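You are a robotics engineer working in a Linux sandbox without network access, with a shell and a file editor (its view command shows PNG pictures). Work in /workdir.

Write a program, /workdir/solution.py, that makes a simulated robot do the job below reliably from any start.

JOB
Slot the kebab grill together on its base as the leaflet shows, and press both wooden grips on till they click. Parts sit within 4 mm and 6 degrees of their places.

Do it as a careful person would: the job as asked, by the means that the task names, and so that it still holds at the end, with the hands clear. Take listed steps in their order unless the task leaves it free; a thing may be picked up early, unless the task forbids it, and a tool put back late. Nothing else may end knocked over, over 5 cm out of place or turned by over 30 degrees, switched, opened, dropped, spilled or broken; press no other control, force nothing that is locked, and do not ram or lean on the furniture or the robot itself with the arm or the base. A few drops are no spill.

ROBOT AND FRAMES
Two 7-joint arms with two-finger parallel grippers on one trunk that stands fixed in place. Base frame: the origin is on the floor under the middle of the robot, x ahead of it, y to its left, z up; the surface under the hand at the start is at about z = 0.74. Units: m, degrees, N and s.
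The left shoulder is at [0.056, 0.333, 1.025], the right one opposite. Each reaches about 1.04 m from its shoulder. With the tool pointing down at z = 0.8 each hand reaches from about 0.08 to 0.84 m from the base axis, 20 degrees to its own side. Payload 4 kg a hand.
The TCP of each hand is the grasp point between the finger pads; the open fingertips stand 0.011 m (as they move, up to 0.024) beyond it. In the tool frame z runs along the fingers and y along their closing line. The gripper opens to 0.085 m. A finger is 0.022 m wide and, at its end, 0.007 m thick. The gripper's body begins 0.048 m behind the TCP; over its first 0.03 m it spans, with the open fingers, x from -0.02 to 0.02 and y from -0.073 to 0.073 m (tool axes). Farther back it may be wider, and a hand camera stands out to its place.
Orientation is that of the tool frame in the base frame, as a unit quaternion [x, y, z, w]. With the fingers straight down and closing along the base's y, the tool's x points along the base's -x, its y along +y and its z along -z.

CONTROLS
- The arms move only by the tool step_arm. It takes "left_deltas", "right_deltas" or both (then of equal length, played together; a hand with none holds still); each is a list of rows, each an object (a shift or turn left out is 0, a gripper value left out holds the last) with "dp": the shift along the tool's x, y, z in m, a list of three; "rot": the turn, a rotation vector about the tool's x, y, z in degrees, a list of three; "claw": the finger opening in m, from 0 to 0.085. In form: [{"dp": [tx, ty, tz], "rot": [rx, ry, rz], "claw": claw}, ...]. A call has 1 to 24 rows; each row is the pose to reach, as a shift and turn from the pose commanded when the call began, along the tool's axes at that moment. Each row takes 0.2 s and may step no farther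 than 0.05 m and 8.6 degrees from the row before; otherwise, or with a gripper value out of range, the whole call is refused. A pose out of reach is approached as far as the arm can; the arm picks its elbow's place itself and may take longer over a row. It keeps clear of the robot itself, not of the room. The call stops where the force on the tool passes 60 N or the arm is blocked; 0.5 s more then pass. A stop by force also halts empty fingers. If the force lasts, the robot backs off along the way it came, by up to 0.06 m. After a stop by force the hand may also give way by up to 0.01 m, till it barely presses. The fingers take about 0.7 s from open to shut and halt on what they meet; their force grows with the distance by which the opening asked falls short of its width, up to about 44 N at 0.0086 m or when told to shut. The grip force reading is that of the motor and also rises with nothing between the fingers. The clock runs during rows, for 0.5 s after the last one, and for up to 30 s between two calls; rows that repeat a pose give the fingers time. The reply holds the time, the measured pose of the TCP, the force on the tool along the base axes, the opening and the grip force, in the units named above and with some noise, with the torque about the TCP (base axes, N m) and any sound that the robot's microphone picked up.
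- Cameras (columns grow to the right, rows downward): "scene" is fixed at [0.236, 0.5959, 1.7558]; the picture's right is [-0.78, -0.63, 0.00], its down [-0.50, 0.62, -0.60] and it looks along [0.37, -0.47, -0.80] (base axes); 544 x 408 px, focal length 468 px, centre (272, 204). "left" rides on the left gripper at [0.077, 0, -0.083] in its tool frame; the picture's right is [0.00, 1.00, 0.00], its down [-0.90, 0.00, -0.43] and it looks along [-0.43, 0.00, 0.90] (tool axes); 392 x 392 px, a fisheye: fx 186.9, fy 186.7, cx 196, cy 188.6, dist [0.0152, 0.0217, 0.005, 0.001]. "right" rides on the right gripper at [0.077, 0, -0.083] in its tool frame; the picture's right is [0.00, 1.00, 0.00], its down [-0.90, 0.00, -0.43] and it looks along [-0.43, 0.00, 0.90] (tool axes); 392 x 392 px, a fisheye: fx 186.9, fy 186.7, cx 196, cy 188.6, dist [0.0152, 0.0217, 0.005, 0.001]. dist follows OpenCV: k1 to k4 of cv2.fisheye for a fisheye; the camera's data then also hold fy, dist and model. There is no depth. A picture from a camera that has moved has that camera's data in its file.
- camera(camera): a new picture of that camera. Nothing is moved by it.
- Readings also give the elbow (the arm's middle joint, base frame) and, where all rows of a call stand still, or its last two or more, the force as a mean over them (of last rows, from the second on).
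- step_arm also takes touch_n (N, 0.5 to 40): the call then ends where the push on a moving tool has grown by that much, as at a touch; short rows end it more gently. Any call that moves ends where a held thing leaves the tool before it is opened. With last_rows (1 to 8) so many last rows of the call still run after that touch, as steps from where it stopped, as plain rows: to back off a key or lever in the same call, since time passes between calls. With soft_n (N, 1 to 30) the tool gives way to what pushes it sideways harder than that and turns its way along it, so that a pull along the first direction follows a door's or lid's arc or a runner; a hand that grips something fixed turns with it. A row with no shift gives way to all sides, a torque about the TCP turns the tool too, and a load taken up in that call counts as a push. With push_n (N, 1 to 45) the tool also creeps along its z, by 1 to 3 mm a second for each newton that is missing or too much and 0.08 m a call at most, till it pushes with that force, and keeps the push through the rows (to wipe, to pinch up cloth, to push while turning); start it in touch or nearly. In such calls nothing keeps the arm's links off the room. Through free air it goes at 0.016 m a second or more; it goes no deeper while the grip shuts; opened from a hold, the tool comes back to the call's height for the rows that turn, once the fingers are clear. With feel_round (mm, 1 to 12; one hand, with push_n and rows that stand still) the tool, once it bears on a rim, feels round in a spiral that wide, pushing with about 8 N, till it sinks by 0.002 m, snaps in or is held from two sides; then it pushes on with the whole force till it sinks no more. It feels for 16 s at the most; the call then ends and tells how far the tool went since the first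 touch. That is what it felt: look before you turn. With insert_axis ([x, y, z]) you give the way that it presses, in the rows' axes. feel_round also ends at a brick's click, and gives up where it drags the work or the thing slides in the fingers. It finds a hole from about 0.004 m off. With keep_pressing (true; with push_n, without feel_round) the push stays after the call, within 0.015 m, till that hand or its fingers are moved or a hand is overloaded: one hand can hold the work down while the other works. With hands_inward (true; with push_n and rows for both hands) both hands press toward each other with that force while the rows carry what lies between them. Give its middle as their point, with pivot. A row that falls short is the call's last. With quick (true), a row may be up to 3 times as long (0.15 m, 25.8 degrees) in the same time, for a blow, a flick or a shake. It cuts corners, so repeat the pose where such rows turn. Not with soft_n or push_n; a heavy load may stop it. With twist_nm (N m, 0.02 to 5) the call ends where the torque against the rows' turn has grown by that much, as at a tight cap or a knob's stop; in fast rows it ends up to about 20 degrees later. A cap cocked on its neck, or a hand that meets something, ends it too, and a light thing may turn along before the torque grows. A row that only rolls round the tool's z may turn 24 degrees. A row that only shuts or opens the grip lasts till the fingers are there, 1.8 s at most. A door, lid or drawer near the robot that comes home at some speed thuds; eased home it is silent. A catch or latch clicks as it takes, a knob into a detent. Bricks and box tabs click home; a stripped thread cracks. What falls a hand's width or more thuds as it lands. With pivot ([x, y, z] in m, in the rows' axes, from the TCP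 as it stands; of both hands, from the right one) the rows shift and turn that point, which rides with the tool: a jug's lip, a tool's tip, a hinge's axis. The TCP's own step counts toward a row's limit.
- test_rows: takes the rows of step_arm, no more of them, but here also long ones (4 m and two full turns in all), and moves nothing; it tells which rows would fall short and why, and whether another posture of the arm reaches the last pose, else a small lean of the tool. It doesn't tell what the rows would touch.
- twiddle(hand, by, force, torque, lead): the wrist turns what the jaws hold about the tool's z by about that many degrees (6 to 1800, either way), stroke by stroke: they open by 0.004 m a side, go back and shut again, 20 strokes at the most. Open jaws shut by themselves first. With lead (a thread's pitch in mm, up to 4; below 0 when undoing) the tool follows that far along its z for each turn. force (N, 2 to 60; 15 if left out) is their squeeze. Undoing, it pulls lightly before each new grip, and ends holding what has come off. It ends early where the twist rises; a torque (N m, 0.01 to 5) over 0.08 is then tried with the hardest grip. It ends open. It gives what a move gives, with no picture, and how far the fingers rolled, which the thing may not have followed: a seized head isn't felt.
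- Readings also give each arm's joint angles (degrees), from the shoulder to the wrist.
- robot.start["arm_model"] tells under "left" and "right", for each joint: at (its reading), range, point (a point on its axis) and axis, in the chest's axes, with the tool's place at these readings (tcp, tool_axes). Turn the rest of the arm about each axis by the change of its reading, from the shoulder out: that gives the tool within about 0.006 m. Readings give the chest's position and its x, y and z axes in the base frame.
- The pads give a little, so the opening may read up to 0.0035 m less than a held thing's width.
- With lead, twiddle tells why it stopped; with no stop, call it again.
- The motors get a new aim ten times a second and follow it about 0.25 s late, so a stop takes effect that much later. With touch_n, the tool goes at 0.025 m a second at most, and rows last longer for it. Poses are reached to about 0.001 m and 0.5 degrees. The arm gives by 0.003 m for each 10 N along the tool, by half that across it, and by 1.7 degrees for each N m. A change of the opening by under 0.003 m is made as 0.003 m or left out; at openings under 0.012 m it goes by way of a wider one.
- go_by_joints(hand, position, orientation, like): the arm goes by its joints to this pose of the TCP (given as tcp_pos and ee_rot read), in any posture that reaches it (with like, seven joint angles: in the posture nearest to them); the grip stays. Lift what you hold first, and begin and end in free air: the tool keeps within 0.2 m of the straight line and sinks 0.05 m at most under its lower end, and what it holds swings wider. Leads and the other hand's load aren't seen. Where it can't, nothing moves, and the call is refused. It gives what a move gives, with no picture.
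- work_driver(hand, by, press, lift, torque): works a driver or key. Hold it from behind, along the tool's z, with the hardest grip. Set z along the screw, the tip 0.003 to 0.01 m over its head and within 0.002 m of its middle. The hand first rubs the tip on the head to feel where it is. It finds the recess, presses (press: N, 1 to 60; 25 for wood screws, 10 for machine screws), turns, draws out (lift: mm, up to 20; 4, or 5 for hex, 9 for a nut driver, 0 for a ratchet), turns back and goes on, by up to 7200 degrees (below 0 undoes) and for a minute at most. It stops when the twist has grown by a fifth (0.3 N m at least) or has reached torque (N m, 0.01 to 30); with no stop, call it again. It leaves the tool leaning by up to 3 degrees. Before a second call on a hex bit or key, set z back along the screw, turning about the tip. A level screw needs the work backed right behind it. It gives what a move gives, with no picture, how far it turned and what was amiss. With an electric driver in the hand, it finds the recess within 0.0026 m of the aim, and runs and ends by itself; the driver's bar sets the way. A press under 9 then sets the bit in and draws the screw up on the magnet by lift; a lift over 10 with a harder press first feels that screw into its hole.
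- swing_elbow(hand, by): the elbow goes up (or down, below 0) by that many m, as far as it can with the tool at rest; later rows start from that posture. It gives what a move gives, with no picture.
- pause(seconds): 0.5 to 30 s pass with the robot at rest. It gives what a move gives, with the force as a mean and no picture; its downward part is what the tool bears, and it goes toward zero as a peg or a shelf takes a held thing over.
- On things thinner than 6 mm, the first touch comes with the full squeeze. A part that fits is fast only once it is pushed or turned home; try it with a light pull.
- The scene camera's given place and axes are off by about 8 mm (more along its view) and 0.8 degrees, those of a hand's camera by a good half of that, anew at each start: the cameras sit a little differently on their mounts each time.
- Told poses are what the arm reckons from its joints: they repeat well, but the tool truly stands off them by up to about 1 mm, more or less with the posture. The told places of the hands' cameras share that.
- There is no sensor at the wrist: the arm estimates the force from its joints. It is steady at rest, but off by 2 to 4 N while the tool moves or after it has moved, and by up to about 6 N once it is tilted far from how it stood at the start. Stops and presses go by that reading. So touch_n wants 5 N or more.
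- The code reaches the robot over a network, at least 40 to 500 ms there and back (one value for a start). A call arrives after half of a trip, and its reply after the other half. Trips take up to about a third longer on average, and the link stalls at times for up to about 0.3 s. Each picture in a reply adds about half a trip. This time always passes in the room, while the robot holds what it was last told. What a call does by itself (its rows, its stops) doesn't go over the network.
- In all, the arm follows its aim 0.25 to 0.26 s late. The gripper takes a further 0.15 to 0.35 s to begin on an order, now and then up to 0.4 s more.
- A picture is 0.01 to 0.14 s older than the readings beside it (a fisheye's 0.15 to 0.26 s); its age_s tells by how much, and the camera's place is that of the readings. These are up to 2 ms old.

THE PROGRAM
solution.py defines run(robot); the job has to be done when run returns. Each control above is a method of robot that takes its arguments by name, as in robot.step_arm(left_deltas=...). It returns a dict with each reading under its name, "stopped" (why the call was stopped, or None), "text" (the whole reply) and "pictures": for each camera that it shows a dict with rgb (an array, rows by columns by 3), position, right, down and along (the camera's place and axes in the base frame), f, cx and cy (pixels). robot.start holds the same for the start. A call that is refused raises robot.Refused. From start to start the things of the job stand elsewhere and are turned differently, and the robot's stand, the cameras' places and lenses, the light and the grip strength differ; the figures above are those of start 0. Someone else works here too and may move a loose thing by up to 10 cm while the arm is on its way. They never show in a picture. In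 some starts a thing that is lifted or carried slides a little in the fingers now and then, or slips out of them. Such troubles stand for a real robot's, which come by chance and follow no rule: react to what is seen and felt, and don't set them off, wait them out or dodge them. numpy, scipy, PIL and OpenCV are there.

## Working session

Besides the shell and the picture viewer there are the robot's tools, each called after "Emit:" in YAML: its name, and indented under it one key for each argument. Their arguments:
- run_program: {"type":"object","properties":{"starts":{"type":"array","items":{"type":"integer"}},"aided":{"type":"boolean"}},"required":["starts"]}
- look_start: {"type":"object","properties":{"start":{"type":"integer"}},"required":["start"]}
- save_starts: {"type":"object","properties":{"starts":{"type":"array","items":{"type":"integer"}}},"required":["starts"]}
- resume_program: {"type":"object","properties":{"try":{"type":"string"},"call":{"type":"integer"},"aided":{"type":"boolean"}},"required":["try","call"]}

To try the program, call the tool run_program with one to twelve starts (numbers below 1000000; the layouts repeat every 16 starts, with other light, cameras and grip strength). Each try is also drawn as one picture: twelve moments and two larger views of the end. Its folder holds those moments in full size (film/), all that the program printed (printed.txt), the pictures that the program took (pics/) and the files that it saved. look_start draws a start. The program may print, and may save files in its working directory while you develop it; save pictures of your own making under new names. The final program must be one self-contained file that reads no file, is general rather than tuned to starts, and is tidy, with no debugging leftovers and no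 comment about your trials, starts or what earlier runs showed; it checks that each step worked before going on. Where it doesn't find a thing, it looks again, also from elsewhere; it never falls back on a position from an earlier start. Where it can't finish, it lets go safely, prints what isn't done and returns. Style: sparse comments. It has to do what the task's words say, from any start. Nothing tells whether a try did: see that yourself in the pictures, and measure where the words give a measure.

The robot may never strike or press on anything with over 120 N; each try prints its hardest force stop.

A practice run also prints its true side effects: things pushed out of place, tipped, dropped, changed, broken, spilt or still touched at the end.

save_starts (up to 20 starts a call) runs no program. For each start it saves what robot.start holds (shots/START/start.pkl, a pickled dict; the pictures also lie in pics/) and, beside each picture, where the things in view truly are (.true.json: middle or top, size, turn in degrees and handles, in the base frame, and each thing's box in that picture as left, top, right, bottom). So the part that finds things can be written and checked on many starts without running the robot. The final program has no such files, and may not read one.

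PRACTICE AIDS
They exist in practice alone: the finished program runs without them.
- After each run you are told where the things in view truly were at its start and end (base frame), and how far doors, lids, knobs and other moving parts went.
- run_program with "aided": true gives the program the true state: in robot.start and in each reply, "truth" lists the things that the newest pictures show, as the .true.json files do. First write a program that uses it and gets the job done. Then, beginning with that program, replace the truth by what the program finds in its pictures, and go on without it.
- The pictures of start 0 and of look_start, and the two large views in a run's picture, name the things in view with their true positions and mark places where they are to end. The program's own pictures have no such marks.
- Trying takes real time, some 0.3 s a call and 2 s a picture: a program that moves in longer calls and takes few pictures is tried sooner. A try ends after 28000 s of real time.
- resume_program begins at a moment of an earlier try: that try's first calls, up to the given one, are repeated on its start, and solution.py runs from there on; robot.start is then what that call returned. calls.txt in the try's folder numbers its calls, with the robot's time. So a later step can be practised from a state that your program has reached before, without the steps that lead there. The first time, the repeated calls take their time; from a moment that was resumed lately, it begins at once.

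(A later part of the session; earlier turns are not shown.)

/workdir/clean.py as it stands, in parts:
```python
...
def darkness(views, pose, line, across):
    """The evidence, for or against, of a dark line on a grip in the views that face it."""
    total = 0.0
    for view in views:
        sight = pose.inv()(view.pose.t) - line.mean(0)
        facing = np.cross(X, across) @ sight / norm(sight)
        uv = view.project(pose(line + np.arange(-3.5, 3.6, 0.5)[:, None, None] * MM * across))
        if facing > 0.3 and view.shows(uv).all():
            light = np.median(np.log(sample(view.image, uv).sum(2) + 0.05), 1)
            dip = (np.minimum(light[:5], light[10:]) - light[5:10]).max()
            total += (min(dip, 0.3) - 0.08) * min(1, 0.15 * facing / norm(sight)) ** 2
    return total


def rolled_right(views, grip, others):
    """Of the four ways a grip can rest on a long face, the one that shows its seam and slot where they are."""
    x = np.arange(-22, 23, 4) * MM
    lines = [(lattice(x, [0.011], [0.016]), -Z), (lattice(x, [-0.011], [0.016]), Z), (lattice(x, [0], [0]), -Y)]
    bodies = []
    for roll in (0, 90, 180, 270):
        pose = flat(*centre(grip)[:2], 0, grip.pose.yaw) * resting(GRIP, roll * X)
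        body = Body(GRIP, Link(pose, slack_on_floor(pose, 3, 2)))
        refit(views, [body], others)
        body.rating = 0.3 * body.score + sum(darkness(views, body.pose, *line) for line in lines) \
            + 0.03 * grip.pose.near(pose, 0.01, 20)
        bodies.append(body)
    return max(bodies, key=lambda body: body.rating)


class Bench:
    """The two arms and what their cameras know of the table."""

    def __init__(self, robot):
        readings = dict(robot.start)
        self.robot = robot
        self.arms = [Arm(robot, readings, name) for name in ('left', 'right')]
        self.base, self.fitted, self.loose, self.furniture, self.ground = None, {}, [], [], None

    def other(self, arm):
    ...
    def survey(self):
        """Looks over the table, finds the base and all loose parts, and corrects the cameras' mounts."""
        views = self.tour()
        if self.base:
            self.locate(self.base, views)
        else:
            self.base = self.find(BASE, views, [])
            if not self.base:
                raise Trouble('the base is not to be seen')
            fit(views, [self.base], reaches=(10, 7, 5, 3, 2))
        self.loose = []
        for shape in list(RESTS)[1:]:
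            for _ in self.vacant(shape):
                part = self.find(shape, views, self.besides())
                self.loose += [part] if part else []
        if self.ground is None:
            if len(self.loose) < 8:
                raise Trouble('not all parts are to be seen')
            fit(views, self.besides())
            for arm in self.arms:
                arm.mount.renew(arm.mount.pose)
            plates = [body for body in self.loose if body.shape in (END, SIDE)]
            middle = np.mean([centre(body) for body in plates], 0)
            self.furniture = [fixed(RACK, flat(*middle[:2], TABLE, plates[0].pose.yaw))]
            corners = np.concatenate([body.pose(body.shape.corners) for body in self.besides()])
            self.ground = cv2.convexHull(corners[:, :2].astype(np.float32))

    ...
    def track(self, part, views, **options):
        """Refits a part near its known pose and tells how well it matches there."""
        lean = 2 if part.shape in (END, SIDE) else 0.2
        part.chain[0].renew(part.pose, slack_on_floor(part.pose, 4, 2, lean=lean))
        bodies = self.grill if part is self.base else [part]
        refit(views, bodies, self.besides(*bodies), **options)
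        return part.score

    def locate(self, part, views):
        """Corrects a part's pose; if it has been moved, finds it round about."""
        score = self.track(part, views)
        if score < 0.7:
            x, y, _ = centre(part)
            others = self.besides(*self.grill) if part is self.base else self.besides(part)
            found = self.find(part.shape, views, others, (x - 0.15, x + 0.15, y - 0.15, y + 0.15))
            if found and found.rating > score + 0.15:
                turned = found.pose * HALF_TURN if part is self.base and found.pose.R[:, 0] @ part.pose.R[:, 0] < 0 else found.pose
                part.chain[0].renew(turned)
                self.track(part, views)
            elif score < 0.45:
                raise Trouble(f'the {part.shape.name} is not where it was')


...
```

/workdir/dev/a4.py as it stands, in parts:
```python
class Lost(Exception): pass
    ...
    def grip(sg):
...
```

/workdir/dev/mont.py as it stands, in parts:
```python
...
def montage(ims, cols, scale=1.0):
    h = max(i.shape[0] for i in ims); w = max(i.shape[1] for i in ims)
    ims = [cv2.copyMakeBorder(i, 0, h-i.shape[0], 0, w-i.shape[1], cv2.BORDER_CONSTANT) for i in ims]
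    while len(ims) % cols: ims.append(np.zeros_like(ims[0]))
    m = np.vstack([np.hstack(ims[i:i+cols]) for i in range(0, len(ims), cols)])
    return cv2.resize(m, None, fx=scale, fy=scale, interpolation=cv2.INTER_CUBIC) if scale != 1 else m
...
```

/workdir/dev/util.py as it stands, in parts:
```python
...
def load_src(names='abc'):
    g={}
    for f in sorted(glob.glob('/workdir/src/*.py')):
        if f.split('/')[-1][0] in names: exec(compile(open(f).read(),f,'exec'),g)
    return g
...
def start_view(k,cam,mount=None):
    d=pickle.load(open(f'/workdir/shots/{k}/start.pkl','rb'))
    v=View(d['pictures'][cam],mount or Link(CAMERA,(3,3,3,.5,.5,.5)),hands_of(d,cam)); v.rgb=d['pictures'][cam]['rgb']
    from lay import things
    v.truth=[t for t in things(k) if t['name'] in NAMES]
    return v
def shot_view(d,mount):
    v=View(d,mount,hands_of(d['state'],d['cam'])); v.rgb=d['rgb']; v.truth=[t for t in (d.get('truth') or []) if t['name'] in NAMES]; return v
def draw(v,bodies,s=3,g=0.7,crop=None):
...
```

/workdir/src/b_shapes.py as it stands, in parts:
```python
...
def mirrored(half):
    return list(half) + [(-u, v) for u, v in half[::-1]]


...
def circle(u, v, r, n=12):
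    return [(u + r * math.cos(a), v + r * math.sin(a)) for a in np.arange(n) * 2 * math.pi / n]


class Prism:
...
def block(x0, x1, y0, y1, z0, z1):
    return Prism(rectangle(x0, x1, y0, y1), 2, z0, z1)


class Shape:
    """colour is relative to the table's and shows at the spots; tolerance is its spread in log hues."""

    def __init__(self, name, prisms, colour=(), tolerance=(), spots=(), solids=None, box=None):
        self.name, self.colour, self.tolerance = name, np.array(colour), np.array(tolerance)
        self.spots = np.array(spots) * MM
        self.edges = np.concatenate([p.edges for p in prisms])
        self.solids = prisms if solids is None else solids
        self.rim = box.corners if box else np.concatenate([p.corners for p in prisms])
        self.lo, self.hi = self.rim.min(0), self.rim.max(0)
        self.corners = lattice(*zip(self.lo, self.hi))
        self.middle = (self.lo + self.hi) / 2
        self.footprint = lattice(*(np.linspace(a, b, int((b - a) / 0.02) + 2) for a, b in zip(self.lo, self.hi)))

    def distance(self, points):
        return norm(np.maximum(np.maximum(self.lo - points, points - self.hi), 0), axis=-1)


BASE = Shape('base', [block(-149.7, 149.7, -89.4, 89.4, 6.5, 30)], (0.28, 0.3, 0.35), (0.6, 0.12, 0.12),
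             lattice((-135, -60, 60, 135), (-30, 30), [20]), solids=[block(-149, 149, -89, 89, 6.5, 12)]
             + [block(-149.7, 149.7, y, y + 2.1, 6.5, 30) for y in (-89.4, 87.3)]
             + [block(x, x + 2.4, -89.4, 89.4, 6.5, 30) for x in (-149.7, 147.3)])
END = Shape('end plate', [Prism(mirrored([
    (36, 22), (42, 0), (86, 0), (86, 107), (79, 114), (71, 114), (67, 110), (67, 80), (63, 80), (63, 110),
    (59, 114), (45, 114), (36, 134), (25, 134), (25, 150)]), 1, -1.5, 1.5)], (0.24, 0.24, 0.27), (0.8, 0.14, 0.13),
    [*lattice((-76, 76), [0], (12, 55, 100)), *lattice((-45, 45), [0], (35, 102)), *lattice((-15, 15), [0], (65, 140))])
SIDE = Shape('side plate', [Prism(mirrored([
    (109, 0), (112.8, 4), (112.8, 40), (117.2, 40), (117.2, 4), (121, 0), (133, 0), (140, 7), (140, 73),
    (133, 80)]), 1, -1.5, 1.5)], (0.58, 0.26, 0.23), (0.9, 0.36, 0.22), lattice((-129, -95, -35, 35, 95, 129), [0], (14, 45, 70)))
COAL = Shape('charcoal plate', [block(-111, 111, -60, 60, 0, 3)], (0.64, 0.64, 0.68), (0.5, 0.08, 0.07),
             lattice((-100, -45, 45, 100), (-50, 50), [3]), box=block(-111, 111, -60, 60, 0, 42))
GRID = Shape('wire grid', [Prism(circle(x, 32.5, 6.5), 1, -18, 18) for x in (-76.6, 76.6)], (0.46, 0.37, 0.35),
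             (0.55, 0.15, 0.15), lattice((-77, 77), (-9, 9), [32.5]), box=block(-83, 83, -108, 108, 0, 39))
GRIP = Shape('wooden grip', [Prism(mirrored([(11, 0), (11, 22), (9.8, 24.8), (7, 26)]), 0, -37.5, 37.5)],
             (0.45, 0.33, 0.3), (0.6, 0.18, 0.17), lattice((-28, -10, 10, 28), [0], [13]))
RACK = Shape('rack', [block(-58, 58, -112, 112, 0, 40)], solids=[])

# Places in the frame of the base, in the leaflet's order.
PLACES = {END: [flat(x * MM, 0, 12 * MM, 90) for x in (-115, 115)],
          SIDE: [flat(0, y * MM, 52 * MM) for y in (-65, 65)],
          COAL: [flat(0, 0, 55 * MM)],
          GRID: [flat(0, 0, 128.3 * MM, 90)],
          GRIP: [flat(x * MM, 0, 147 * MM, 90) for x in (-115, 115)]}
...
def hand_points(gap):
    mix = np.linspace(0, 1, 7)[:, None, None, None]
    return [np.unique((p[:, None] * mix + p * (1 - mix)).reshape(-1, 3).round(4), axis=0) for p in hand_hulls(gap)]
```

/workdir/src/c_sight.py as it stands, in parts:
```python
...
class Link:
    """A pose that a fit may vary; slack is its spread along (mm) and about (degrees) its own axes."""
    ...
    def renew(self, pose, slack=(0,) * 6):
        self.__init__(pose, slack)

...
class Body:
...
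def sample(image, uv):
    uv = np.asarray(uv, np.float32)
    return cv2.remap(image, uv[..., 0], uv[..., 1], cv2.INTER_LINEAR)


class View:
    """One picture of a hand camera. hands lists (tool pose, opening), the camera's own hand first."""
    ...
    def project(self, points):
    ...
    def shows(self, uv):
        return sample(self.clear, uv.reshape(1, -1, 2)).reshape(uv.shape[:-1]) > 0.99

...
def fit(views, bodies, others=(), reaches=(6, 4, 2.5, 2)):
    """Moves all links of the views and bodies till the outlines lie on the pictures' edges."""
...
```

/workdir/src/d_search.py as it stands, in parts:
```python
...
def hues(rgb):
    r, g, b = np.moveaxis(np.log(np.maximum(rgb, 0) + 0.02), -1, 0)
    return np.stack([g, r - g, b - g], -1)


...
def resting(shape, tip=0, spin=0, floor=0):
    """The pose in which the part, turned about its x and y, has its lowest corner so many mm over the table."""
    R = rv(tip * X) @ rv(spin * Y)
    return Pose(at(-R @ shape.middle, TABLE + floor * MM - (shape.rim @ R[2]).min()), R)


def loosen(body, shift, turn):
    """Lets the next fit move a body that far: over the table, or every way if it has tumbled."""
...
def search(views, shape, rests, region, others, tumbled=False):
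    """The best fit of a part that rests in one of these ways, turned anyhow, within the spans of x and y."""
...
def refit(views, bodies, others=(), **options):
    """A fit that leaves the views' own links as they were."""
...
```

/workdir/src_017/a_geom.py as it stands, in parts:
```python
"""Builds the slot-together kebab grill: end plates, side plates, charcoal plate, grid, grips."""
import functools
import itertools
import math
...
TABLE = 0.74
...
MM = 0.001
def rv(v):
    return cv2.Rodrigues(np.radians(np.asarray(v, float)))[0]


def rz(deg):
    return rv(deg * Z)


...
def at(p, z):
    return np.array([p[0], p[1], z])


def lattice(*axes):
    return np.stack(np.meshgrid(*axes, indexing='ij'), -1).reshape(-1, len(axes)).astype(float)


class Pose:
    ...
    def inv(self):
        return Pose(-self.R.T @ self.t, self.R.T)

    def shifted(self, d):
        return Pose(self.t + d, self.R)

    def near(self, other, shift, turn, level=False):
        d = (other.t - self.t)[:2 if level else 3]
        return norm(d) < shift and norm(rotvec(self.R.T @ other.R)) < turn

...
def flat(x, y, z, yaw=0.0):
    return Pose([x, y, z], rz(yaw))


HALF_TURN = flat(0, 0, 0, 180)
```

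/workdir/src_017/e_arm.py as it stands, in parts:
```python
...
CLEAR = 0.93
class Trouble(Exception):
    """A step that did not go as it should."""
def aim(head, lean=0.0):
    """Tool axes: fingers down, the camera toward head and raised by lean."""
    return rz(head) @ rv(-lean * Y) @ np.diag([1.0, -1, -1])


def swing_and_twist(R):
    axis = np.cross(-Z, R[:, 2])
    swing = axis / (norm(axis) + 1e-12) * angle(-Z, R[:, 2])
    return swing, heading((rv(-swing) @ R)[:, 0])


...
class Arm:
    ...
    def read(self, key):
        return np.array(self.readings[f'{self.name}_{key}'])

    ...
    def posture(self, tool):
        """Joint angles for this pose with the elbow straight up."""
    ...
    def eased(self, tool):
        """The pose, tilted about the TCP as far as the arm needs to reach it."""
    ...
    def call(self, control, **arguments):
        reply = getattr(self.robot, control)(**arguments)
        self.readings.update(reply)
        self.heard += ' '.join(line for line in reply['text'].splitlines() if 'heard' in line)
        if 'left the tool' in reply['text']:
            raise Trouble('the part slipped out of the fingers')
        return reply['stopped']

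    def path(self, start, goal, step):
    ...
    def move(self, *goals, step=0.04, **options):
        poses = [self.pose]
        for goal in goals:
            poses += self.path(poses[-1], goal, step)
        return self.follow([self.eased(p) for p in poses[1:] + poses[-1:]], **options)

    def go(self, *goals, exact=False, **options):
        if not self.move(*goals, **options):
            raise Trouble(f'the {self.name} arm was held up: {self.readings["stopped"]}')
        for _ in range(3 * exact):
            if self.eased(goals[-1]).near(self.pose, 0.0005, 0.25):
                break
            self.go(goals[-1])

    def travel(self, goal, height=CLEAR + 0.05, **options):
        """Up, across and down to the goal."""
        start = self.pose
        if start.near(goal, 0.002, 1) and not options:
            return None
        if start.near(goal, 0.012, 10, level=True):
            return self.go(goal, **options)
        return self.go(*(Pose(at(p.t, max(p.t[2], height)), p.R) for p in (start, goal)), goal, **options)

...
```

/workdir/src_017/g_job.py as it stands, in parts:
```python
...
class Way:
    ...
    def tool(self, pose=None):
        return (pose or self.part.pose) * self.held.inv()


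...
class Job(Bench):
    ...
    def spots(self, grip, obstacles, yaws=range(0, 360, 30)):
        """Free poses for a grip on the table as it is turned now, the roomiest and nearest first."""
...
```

```bash
cd /workdir; python3 - <<'EOF'
import re
p='src/b_shapes.py'; s=open(p).read()
old=s[s.index('class Shape:'):s.index('# Places in the frame')]
new='''class Shape:
    """The prisms give the outline, the solids hide what lies behind, and the boxes keep the hands off.
    colour is relative to the table's and shows at the spots; tolerance is its spread in log hues."""

    def __init__(self, name, prisms, colour=(), tolerance=(), spots=(), solids=None, boxes=None):
        self.name, self.colour, self.tolerance = name, np.array(colour), np.array(tolerance)
        self.spots = np.array(spots) * MM
        self.edges = np.concatenate([p.edges for p in prisms])
        self.solids = prisms if solids is None else solids
        self.boxes = [(p.corners.min(0), p.corners.max(0)) for p in boxes or self.solids or prisms]
        self.rim = np.concatenate([p.corners for p in boxes or prisms])
        self.lo, self.hi = self.rim.min(0), self.rim.max(0)
        self.middle = (self.lo + self.hi) / 2
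        self.hull = lattice(*(np.linspace(a, b, int((b - a) / 0.02) + 2) for a, b in zip(self.lo, self.hi)))

    def distance(self, points):
        return min(norm(np.maximum(lo - points, points - hi).clip(0), axis=1).min() for lo, hi in self.boxes)


BASE = Shape('base', [block(-149.7, 149.7, -89.4, 89.4, 6.5, 30)], (0.28, 0.3, 0.35), (0.6, 0.12, 0.12),
             lattice((-135, -60, 60, 135), (-30, 30), [20]), solids=[block(-149, 149, -89, 89, 6.5, 12)]
             + [block(-149.7, 149.7, y, y + 2.1, 6.5, 30) for y in (-89.4, 87.3)]
             + [block(x, x + 2.4, -89.4, 89.4, 6.5, 30) for x in (-149.7, 147.3)])
END = Shape('end plate', [Prism(mirrored([
    (36, 22), (42, 0), (86, 0), (86, 107), (79, 114), (71, 114), (67, 110), (67, 80), (63, 80), (63, 110),
    (59, 114), (45, 114), (36, 134), (25, 134), (25, 150)]), 1, -1.5, 1.5)], (0.24, 0.24, 0.27), (0.8, 0.14, 0.13),
    [*lattice((-76, 76), [0], (12, 55, 100)), *lattice((-45, 45), [0], (35, 102)), *lattice((-15, 15), [0], (65, 140))],
    boxes=[block(-x, x, -1.5, 1.5, 0, z) for x, z in ((86, 114), (40, 134), (25, 150))])
SIDE = Shape('side plate', [Prism(mirrored([
    (109, 0), (112.8, 4), (112.8, 40), (117.2, 40), (117.2, 4), (121, 0), (133, 0), (140, 7), (140, 73),
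    (133, 80)]), 1, -1.5, 1.5)], (0.58, 0.26, 0.23), (0.9, 0.36, 0.22),
    lattice((-129, -95, -35, 35, 95, 129), [0], (14, 45, 70)))
COAL = Shape('charcoal plate', [block(-111, 111, -60, 60, 0, 3)], (0.64, 0.64, 0.68), (0.5, 0.08, 0.07),
             lattice((-100, -45, 45, 100), (-50, 50), [3]),
             boxes=[block(-111, 111, -60, 60, 0, 3), block(-30, 30, -2, 2, 0, 42)])
GRID = Shape('wire grid', [Prism(circle(x, 32.5, 6.5), 1, -18, 18) for x in (-76.6, 76.6)], (0.46, 0.37, 0.35),
             (0.55, 0.15, 0.15), lattice((-77, 77), (-9, 9), [32.5]),
             boxes=[block(-80, 80, -108, 108, 0, 7)] + [block(x, x + 13, -25, 25, 0, 39) for x in (-83, 70)])
GRIP = Shape('wooden grip', [Prism(mirrored([(11, 0), (11, 22), (9.8, 24.8), (7, 26)]), 0, -37.5, 37.5)],
             (0.45, 0.33, 0.3), (0.6, 0.18, 0.17), lattice((-28, -10, 10, 28), [0], [13]))
RACK = Shape('rack', [block(-58, 58, -112, 112, 0, 40)], solids=[])

'''
s=s.replace(old,new); open(p,'w').write(s)

p='src/e_arm.py'; s=open(p).read()
old=s[s.index('    def travel(self'):]
new='''    def cross(self, goal, height, **options):
        """Up to this height, across and down to the goal."""
        if self.pose.near(goal, 0.012, 10, level=True):
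            return self.go(goal, **options)
        if not self.move(raised(self.pose, height), raised(goal, height), **{**options, 'exact': False}) \\
                and not self.readings['stopped']:
            self.jump(goal, max(height, CLEAR) + 0.07)
        return self.go(raised(goal, height), goal, **options)

    def jump(self, goal, height):
        """Goes by the joints to over the goal, into the posture that all moves reckon with."""
        self.move(raised(self.pose, height))
        over = self.eased(raised(goal, height))
        with contextlib.suppress(self.robot.Refused):
            self.call('go_by_joints', hand=self.name, position=over.t.tolist(), like=self.posture(over).tolist(),
                      orientation=Rotation.from_matrix(over.R).as_quat().tolist())

    def travel(self, goal, claw=None):
        """Takes the empty hand to the goal, over everything that stands on the table."""
        askew = abs(self.read('joint angles') - self.posture(self.eased(self.pose))).max() > 70
        if askew or not self.pose.near(goal, 0.2, 45, level=True):
            self.jump(goal, CLEAR + 0.08)
        self.cross(goal, CLEAR + 0.04, claw=claw, exact=True)

    def park(self):
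        if not self.pose.near(self.home, 0.01, 5):
            self.jump(self.home, CLEAR + 0.08)
            self.cross(self.home, CLEAR + 0.04)

    def shift(self, d):
        self.go(self.pose.shifted(d), step=0.004)

    def claw(self, opening):
        self.call('step_arm', **{f'{self.name}_deltas': [{'claw': opening}]})
'''
s=s.replace(old,new)
old=s[s.index('    def cross(self'):s.index('    def jump(self')]
new='''    def cross(self, goal, height, exact=False, **options):
        """Up to this height, across and down to the goal."""
        if not self.pose.near(goal, 0.012, 10, level=True):
            over = raised(goal, height)
            if not self.move(raised(self.pose, height), over, **options):
                if self.readings['stopped']:
                    raise Trouble(f'the {self.name} arm met something on its way')
                self.jump(goal, max(height, CLEAR) + 0.07)
                self.go(over, **options)
        self.go(goal, exact=exact, **options)

'''
s=s.replace(old,new)
s=s.replace('''def swing_and_twist(R):''','''def raised(pose, height):
    return Pose(at(pose.t, max(pose.t[2], height)), pose.R)


def swing_and_twist(R):''')
open(p,'w').write(s)
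p='src/a_geom.py'; s=open(p).read()
s=s.replace('import functools\n','import collections\nimport contextlib\nimport functools\n'); open(p,'w').write(s)
EOF
cat > src/f_bench.py <<'EOF'
# What is where

AREA = (0.26, 0.92), (-0.6, 0.6)
STATIONS = (0.56, 0.27, 1.08, 0, 20), (0.5, 0.22, 1.0, 100, 5), (0.45, 0.06, 1.0, 10, 25), (0.62, 0.18, 1.0, -130, 0)
RESTS = {BASE: [resting(BASE, floor=6.5)], COAL: [resting(COAL)], SIDE: [resting(SIDE, floor=12)],
         END: [resting(END, floor=12)], GRIP: [resting(GRIP, 90)], GRID: [resting(GRID)]}
# How a fallen part may lie: turns about its x and y, and heights in mm.
TUMBLES = {END: (range(-90, 91, 10), (0, -8, 8, -16, 16, -24, 24, 90, -90), (0, 14, 28, 42)),
           SIDE: (range(-90, 91, 10), (0, -8, 8, -16, 16, -24, 24), (0, 14, 28, 42, 52)),
           COAL: (range(-30, 31, 10), range(-24, 25, 8), (0, 14, 28, 55, 80, 105, 130)),
           GRID: (range(-20, 21, 10), range(-20, 21, 10), (0, 14, 28, 128, 142)),
           GRIP: ((90, 60, 120), range(-30, 31, 15), (0, 6, 14, 26, 40, 58, 122, 135, 148))}
# How far a fitted part can be off its place: mm along and degrees about its own axes.
PLAY = {END: (0.8, 0.4, 0.2, 1.5, 0.1, 0.2), SIDE: (1.5, 0.8, 0.3, 0.7, 0.15, 0.3), COAL: (1.5, 2, 0.4, 0.5, 0.5, 1),
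        GRID: (3, 3, 0.5, 0.5, 0.5, 1.5), GRIP: (1, 2, 1, 2, 1, 0.5)}
TURNS = Pose(), HALF_TURN


def fixed(shape, pose):
    return Body(shape, Link(pose))


def centre(body):
    return body.pose(body.shape.middle)


def around(point, distance):
    return [(k - distance, k + distance) for k in point[:2]]


def room(points, bodies):
    return min([body.shape.distance(body.pose.inv()(points)) for body in bodies] + [1.0])


def hand_room(tool, gap, bodies):
    points = tool(np.concatenate(hand_points(round(gap, 3))))
    return room(points, bodies) if points[:, 2].min() > TABLE - 0.001 else 0.0


def footing(part):
    """The frame in which a part's holds are given; for a grip, that of the face on which it lies."""
    if part.shape is not GRIP:
        return part.pose
    if not part.tumbled:
        return flat(*centre(part)[:2], TABLE, part.pose.yaw)
    R = max((part.pose.R @ rv(roll * X) for roll in (0, 90, 180, 270)), key=lambda R: R[2, 2])
    return Pose(centre(part) + R[:, 2] * ((part.pose(GRIP.rim) - centre(part)) @ R[:, 2]).min(), R)


def darkness(views, pose, line, across):
    """The evidence, for or against, of a dark line on a grip in the views that face it."""
    total = 0.0
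    for view in views:
        sight = pose.inv()(view.pose.t) - line.mean(0)
        facing = np.cross(X, across) @ sight / norm(sight)
        uv = view.project(pose(line + np.arange(-3.5, 3.6, 0.5)[:, None, None] * MM * across))
        if facing > 0.3 and view.shows(uv).all():
            light = np.median(np.log(sample(view.image, uv).sum(2) + 0.05), 1)
            dip = (np.minimum(light[:5], light[10:]) - light[5:10]).max()
            total += (min(dip, 0.3) - 0.08) * min(1, 0.15 * facing / norm(sight)) ** 2
    return total


def rolled_right(views, grip, others):
    """Of the four ways a grip can rest on a long face, the one that shows its seam and slot where they are."""
    x = np.arange(-22, 23, 4) * MM
    lines = [(lattice(x, [0.011], [0.016]), -Z), (lattice(x, [-0.011], [0.016]), Z), (lattice(x, [0], [0]), -Y)]
    bodies = []
    for roll in (0, 90, 180, 270):
        pose = footing(grip) * resting(GRIP, roll).shifted(-TABLE * Z)
        body = loosen(Body(GRIP, Link(pose), tumbled=grip.tumbled), 3, 2)
        refit(views, [body], others)
        body.rating = (0.3 * body.score + sum(darkness(views, body.pose, *line) for line in lines)
                       + 0.03 * grip.pose.near(pose, 0.01, 20))
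        bodies.append(body)
    return max(bodies, key=lambda body: body.rating)


class Bench:
    """The two arms and what their cameras know of the table."""

    def __init__(self, robot):
        readings = dict(robot.start)
        self.robot = robot
        self.arms = [Arm(robot, readings, name) for name in ('left', 'right')]
        self.base, self.fitted, self.loose, self.unclicked = None, {}, [], []
        self.furniture, self.ground = [], None

    def other(self, arm):
        return self.arms[arm is self.arms[0]]

    @property
    def grill(self):
        return [self.base, *self.fitted.values()]

    def besides(self, *bodies):
        return [body for body in (*self.grill, *self.loose, *self.furniture) if body and body not in bodies]

    def vacant(self, shape):
        return [place for place in PLACES[shape] if place not in self.fitted]

    def lying(self, shape):
        return [part for part in self.loose if part.shape is shape]

    def enter(self, shape, place):
        self.fitted[place] = Body(shape, self.base.chain[0], Link(place, PLAY[shape]))
        return self.fitted[place]

    def look(self, arm):
        picture = self.robot.camera(camera=arm.name)['pictures'][arm.name]
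        return View(picture, arm.mount, [(a.pose, a.gap) for a in (arm, self.other(arm))])

    def tour(self, number):
        """Pictures of the whole table, each time from other spots."""
        views, aside = [], 0.06 * (number > 0) * rz(140 * number) @ X
        for arm in self.arms:
            self.other(arm).park()
            for x, y, z, head, lean in STATIONS:
                arm.travel(Pose(aside + [x, y * arm.side, z], aim(head * arm.side, lean)), claw=0.0)
                views.append(self.look(arm))
        self.arms[-1].park()
        return views

    def find(self, shape, views, others, region=AREA):
        part = search(views, shape, RESTS[shape], region, others)
        return part if part and part.rating > 0.6 else None

    def find_fallen(self, shape, views, region):
        part = self.find(shape, views, self.besides())
        if part and part.rating > 0.8:
            return part
        rests = [resting(shape, *way) for way in itertools.product(*TUMBLES[shape])]
        fallen = search(views, shape, rests, region, self.besides(), tumbled=True)
        return fallen if fallen and fallen.rating > (part.rating + 0.08 if part else 0.55) else part

    def survey(self, views):
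        """Finds the base and all parts as they are laid out, and corrects the cameras' mounts."""
        self.base, self.loose = self.find(BASE, views, []), []
        if not self.base:
            raise Trouble('the base is not to be seen')
        fit(views, [self.base], reaches=(10, 7, 5, 3, 2))
        for shape in list(RESTS)[1:]:
            for _ in PLACES[shape]:
                part = self.find(shape, views, self.besides())
                if not part:
                    raise Trouble(f'the {shape.name} is not to be seen')
                self.loose.append(part)
        fit(views, self.besides())
        for arm in self.arms:
            arm.mount.renew(arm.mount.pose)
        plates = self.lying(END) + self.lying(SIDE)
        middle = np.mean([centre(plate) for plate in plates], 0)
        self.furniture = [fixed(RACK, flat(*middle[:2], TABLE, plates[0].pose.yaw))]
        corners = np.concatenate([body.pose(body.shape.rim) for body in self.besides()])
        self.ground = cv2.convexHull(corners[:, :2].astype(np.float32))

    def review(self, views, region):
        """Keeps the parts that are still where they were and searches for the others."""
        self.locate(self.base, views)
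        self.loose = [part for part in self.loose if self.track(part, views) > 0.55]
        for shape in PLACES:
            for _ in range(len(self.vacant(shape)) - len(self.lying(shape))):
                part = self.find_fallen(shape, views, region)
                if not part:
                    break
                homes = [place for place in self.vacant(shape) for turn in TURNS
                         if part.pose.near(self.base.pose * place * turn, 0.003, 3)]
                if homes:
                    self.enter(shape, homes[0])
                    self.unclicked += homes[:shape is GRIP]
                else:
                    self.loose.append(part)

    def track(self, part, views, **options):
        """Refits a part near its known pose and tells how well it matches there."""
        loosen(part, 4, 2)
        bodies = self.grill if part is self.base else [part]
        refit(views, bodies, self.besides(*bodies), **options)
        return part.score

    def locate(self, part, views):
        """Corrects a part's pose; if it has been moved, finds it round about."""
        score = self.track(part, views)
        if score < 0.7:
            others = self.besides(*self.grill) if part is self.base else self.besides(part)
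            found = self.find(part.shape, views, others, around(centre(part), 0.15))
            if found and found.rating > score + 0.15:
                turn = HALF_TURN if part is self.base and found.pose.R[:, 0] @ part.pose.R[:, 0] < 0 else Pose()
                part.chain[0].renew(found.pose * turn)
                part.tumbled = False
                self.track(part, views)
            elif score < 0.45:
                raise Trouble(f'the {part.shape.name} is not where it was')
EOF
cat > dev/t14.py <<'EOF'
# tumbled search on a saved tour: t14.py run first_shot shape x y
import sys,time; sys.path.insert(0,'/workdir/dev')
from util import *
globals().update({k:v for k,v in load_src('abcdef').items() if not k.startswith('__')})
import util; util.View=View; util.Link=Link
run=glob.glob('/workdir/runs/%s'%sys.argv[1])[0]; S=pickle.load(open(run+'/shots.pkl','rb')); k=int(sys.argv[2]); shape=globals()[sys.argv[3]]
SH={s.name:s for s in (BASE,END,SIDE,COAL,GRID,GRIP,RACK)}
shots=S[k:k+8] if k>=0 else S[-8:]
views=[shot_view(d,Link(Pose(*d['mount']))) for d in shots]
others=[Body(SH[n],Link(Pose(t,R))) for n,t,R in shots[-1]['bodies']]
T={(t['name'],tuple(t['centre']),t['yaw'],t['tilt']) for d in shots for t in d['truth'] or [] if shape.name in t['name']}
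print(T)
def show(tag,b,t0): print(tag, b and ('%.2f/%.2f/%d'%(b.rating,b.score,b.seen),centre(b).round(3),'yaw %.0f tilt %.0f'%(b.pose.yaw,b.pose.tilt),b.pose.R[:,2].round(2)),'%.0fs'%(time.time()-t0))
t0=time.time(); b=search(views,shape,RESTS[shape],AREA,others); show('std',b,t0)
t0=time.time(); rests=[resting(shape,*w) for w in itertools.product(*TUMBLES[shape])]
b=search(views,shape,rests,around([float(x) for x in sys.argv[4:6]],0.22),others,tumbled=True); show('tumbled',b,t0)
cv2.imwrite('/workdir/v/m.png',montage([draw(v,[b]+others,s=1.3) for v in views[:4]],2))
EOF
export OMP_NUM_THREADS=1; python3 dev/t14.py 017_start21 -1 END .64 .35 & python3 dev/t14.py 017_start25 -1 GRID .59 .06; wait
```

```text
{('wire grid', (0.603, 0.117, 0.887), -103.0, 0)}
std ('0.42/0.45/84', array([0.492, 0.439, 0.759]), 'yaw 63 tilt 0', array([-0., -0.,  1.])) 1s
tumbled ('0.81/0.81/79', array([0.793, 0.206, 0.797]), 'yaw 175 tilt 28', array([-0.05, -0.47,  0.88])) 3s
{('grill end plate', (0.603, 0.309, 0.81), -1.0, 21), ('grill end plate', (0.579, 0.391, 0.827), 0.0, 2)}
std ('0.68/0.70/217', array([0.58 , 0.392, 0.827]), 'yaw 90 tilt 2', array([-0.04, -0.01,  1.  ])) 4s
tumbled ('0.72/0.72/234', array([0.603, 0.31 , 0.813]), 'yaw 89 tilt 21', array([-0.36,  0.01,  0.93])) 7sTraceback (most recent call last):
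  File "/workdir/dev/t14.py", line 17, in <module>
    cv2.imwrite('/workdir/v/m.png',montage([draw(v,[b]+others,s=1.3) for v in views[:4]],2))
                                            ~~~~^^^^^^^^^^^^^^^^^^^^
  File "/workdir/dev/util.py", line 37, in draw
    off,st,co=v.find_edges(uv,n,2,b.shape.colour)
              ~~~~~~~~~~~~^^^^^^^^^^^^^^^^^^^^^^^
  File "/workdir/src/c_sight.py", line 136, in find_edges
    contrast = profile[:, -3:].mean(1) - colour
               ~~~~~~~~~~~~~~~~~~~~~~~~^~~~~~~~
ValueError: operands could not be broadcast together with shapes (84,3) (0,) 
Traceback (most recent call last):
  File "/workdir/dev/t14.py", line 17, in <module>
    cv2.imwrite('/workdir/v/m.png',montage([draw(v,[b]+others,s=1.3) for v in views[:4]],2))
                                            ~~~~^^^^^^^^^^^^^^^^^^^^
  File "/workdir/dev/util.py", line 37, in draw
    off,st,co=v.find_edges(uv,n,2,b.shape.colour)
              ~~~~~~~~~~~~^^^^^^^^^^^^^^^^^^^^^^^
  File "/workdir/src/c_sight.py", line 136, in find_edges
    contrast = profile[:, -3:].mean(1) - colour
               ~~~~~~~~~~~~~~~~~~~~~~~~^~~~~~~~
ValueError: operands could not be broadcast together with shapes (60,3) (0,) 
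```

```bash
cd /workdir; sed -i 's/draw(v,\[b\]+others,s=1.3) for v in views\[:4\]\],2)/draw(v,[b]+[o for o in others if o.shape is not RACK],s=1.2) for v in views],4)/' dev/t14.py; export OMP_NUM_THREADS=1; python3 dev/t14.py 017_start25 -1 GRID .59 .06; python3 - <<'EOF'
import json,glob
for k in (0,1,2,3,4,5,9,12):
    T={}
    for f in glob.glob(f'/workdir/shots/{k}/pics/*.true.json'):
        d=json.load(open(f))
        for t in (d if isinstance(d,list) else d.get('things',[])): T[t['name']]=t
    print(k,[ (n,{a:b for a,b in t.items() if a in('centre','size','yaw')}) for n,t in T.items() if 'grill' not in n and 'grip' not in n and 'plate' not in n and 'grid' not in n], T.get('grill base',{}).get('centre'))
EOF
```

```text
{('wire grid', (0.603, 0.117, 0.887), -103.0, 0)}
std ('0.42/0.45/84', array([0.492, 0.439, 0.759]), 'yaw 63 tilt 0', array([-0., -0.,  1.])) 1s
tumbled ('0.81/0.81/79', array([0.793, 0.206, 0.797]), 'yaw 175 tilt 28', array([-0.05, -0.47,  0.88])) 3s
0 [] [0.721, 0.007, 0.758]
1 [] [0.555, 0.038, 0.758]
2 [] [0.663, -0.05, 0.758]
3 [] [0.719, -0.021, 0.758]
4 [] [0.525, 0.031, 0.758]
5 [] [0.58, 0.068, 0.758]
9 [] [0.601, 0.118, 0.758]
12 [('leaflet', {'centre': [0.903, -0.289, 0.873], 'size': [0.42, 0.193, 0.265], 'yaw': -91.0})] [0.597, -0.008, 0.758]
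```

View /workdir/v/m.png

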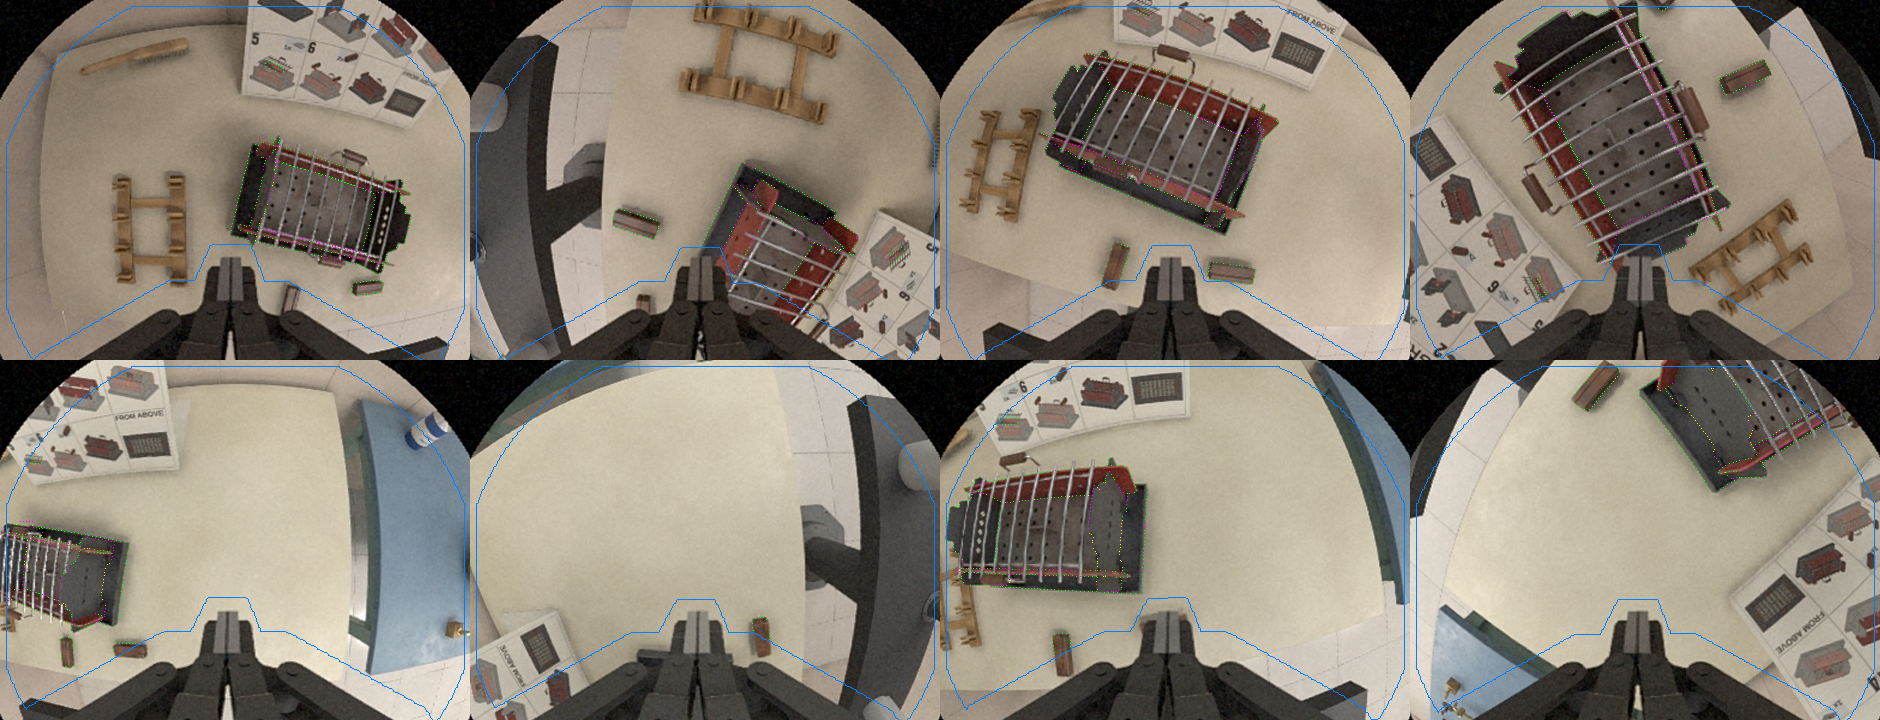

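```bash
cd /workdir; sed -i 's/0\.22),others/0.13),others/' dev/t14.py; export OMP_NUM_THREADS=1; python3 dev/t14.py 017_start25 -1 GRID .59 .06; python3 dev/t14.py 017_start20 -1 SIDE .46 .29;python3 dev/t14.py 017_start22 -1 COAL .56 -.17; python3 dev/t14.py 017_start28 -1 SIDE .46 .26; grep -l "left the tool" runs/01[456]*/log.txt | while read f; do echo $f; grep "left the tool" $f | cut -c1-100; tail -1 $f | cut -c1-700; done
```

```text
{('wire grid', (0.603, 0.117, 0.887), -103.0, 0)}
std ('0.42/0.45/84', array([0.492, 0.439, 0.759]), 'yaw 63 tilt 0', array([-0., -0.,  1.])) 1s
tumbled ('0.76/0.76/192', array([0.602, 0.117, 0.888]), 'yaw 167 tilt 0', array([ 0., -0.,  1.])) 3s
{('grill side plate', (0.522, -0.033, 0.832), 177.0, 0), ('grill side plate', (0.468, 0.289, 0.792), -90.0, 0)}
std ('0.77/0.77/465', array([0.468, 0.288, 0.792]), 'yaw 90 tilt 1', array([ 0.  , -0.01,  1.  ])) 1s
tumbled ('0.78/0.78/464', array([0.468, 0.288, 0.791]), 'yaw 90 tilt 1', array([ 0.  , -0.01,  1.  ])) 5s
{('charcoal plate', (0.561, -0.172, 0.761), -79.0, 0)}
std ('0.99/0.99/541', array([ 0.561, -0.172,  0.761]), 'yaw 101 tilt 0', array([-0.,  0.,  1.])) 4s
tumbled ('0.99/0.99/543', array([ 0.561, -0.172,  0.762]), 'yaw 101 tilt 0', array([0., 0., 1.])) 6s
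{('grill side plate', (0.588, -0.086, 0.832), -163.0, 0), ('grill side plate', (0.454, 0.289, 0.792), -90.0, 0)}
std ('0.86/0.86/439', array([0.451, 0.29 , 0.792]), 'yaw 90 tilt 1', array([ 0.01, -0.01,  1.  ])) 1s
tumbled ('0.86/0.86/438', array([0.451, 0.29 , 0.793]), 'yaw 90 tilt 1', array([ 0.01, -0.01,  1.  ])) 5s
runs/016_start10/log.txt
 287.6     * left [0.4837 0.2721 0.9957] F [-0.2  0.1  0.5] gap 0.0 ['heard: thud', 'stopped in row 
 287.6  [('grill base', [0.529, 0.021, 0.758], 89.0, 0), ('grill end plate', [0.53, 0.138, 0.827], -91.0, 2), ('grill end plate', [0.527, -0.094, 0.827], -91.0, 0), ('grill side plate', [0.48, 0.338, 0.798], -97.0, 33), ('grill side plate', [0.519, 0.34, 0.792], -90.0, 2), ('charcoal plate', [0.447, -0.333, 0.761], -87.0, 0), ('wire grid', [0.626, -0.338, 0.759], 90.0, 0), ('wooden grip', [0.379, 0.073, 0.751], -45.0, 90), ('wooden grip', [0.705, 0.111, 0.751], -129.0, 90)]
runs/016_start11/log.txt
 246.2     * left [0.6324 0.3393 1.0008] F [ 2.   0.2 -0.1] gap 0.0 ['stopped in row 4 (left hand): 
 246.2  [('grill base', [0.651, 0.017, 0.758], 93.0, 0), ('grill end plate', [0.63, 0.35, 0.827], 0.0, 2), ('grill end plate', [0.657, -0.099, 0.827], -87.0, 1), ('grill side plate', [0.504, 0.34, 0.792], -90.0, 0), ('grill side plate', [0.568, 0.34, 0.792], -90.0, 0), ('charcoal plate', [0.492, -0.299, 0.761], -88.0, 0), ('wire grid', [0.675, -0.308, 0.759], -93.0, 0), ('wooden grip', [0.468, 0.105, 0.751], -147.0, 90), ('wooden grip', [0.45, -0.039, 0.751], -54.0, 90), ('wire brush', [1.0, 0.4, 0.76], -82.0, 0)]
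```

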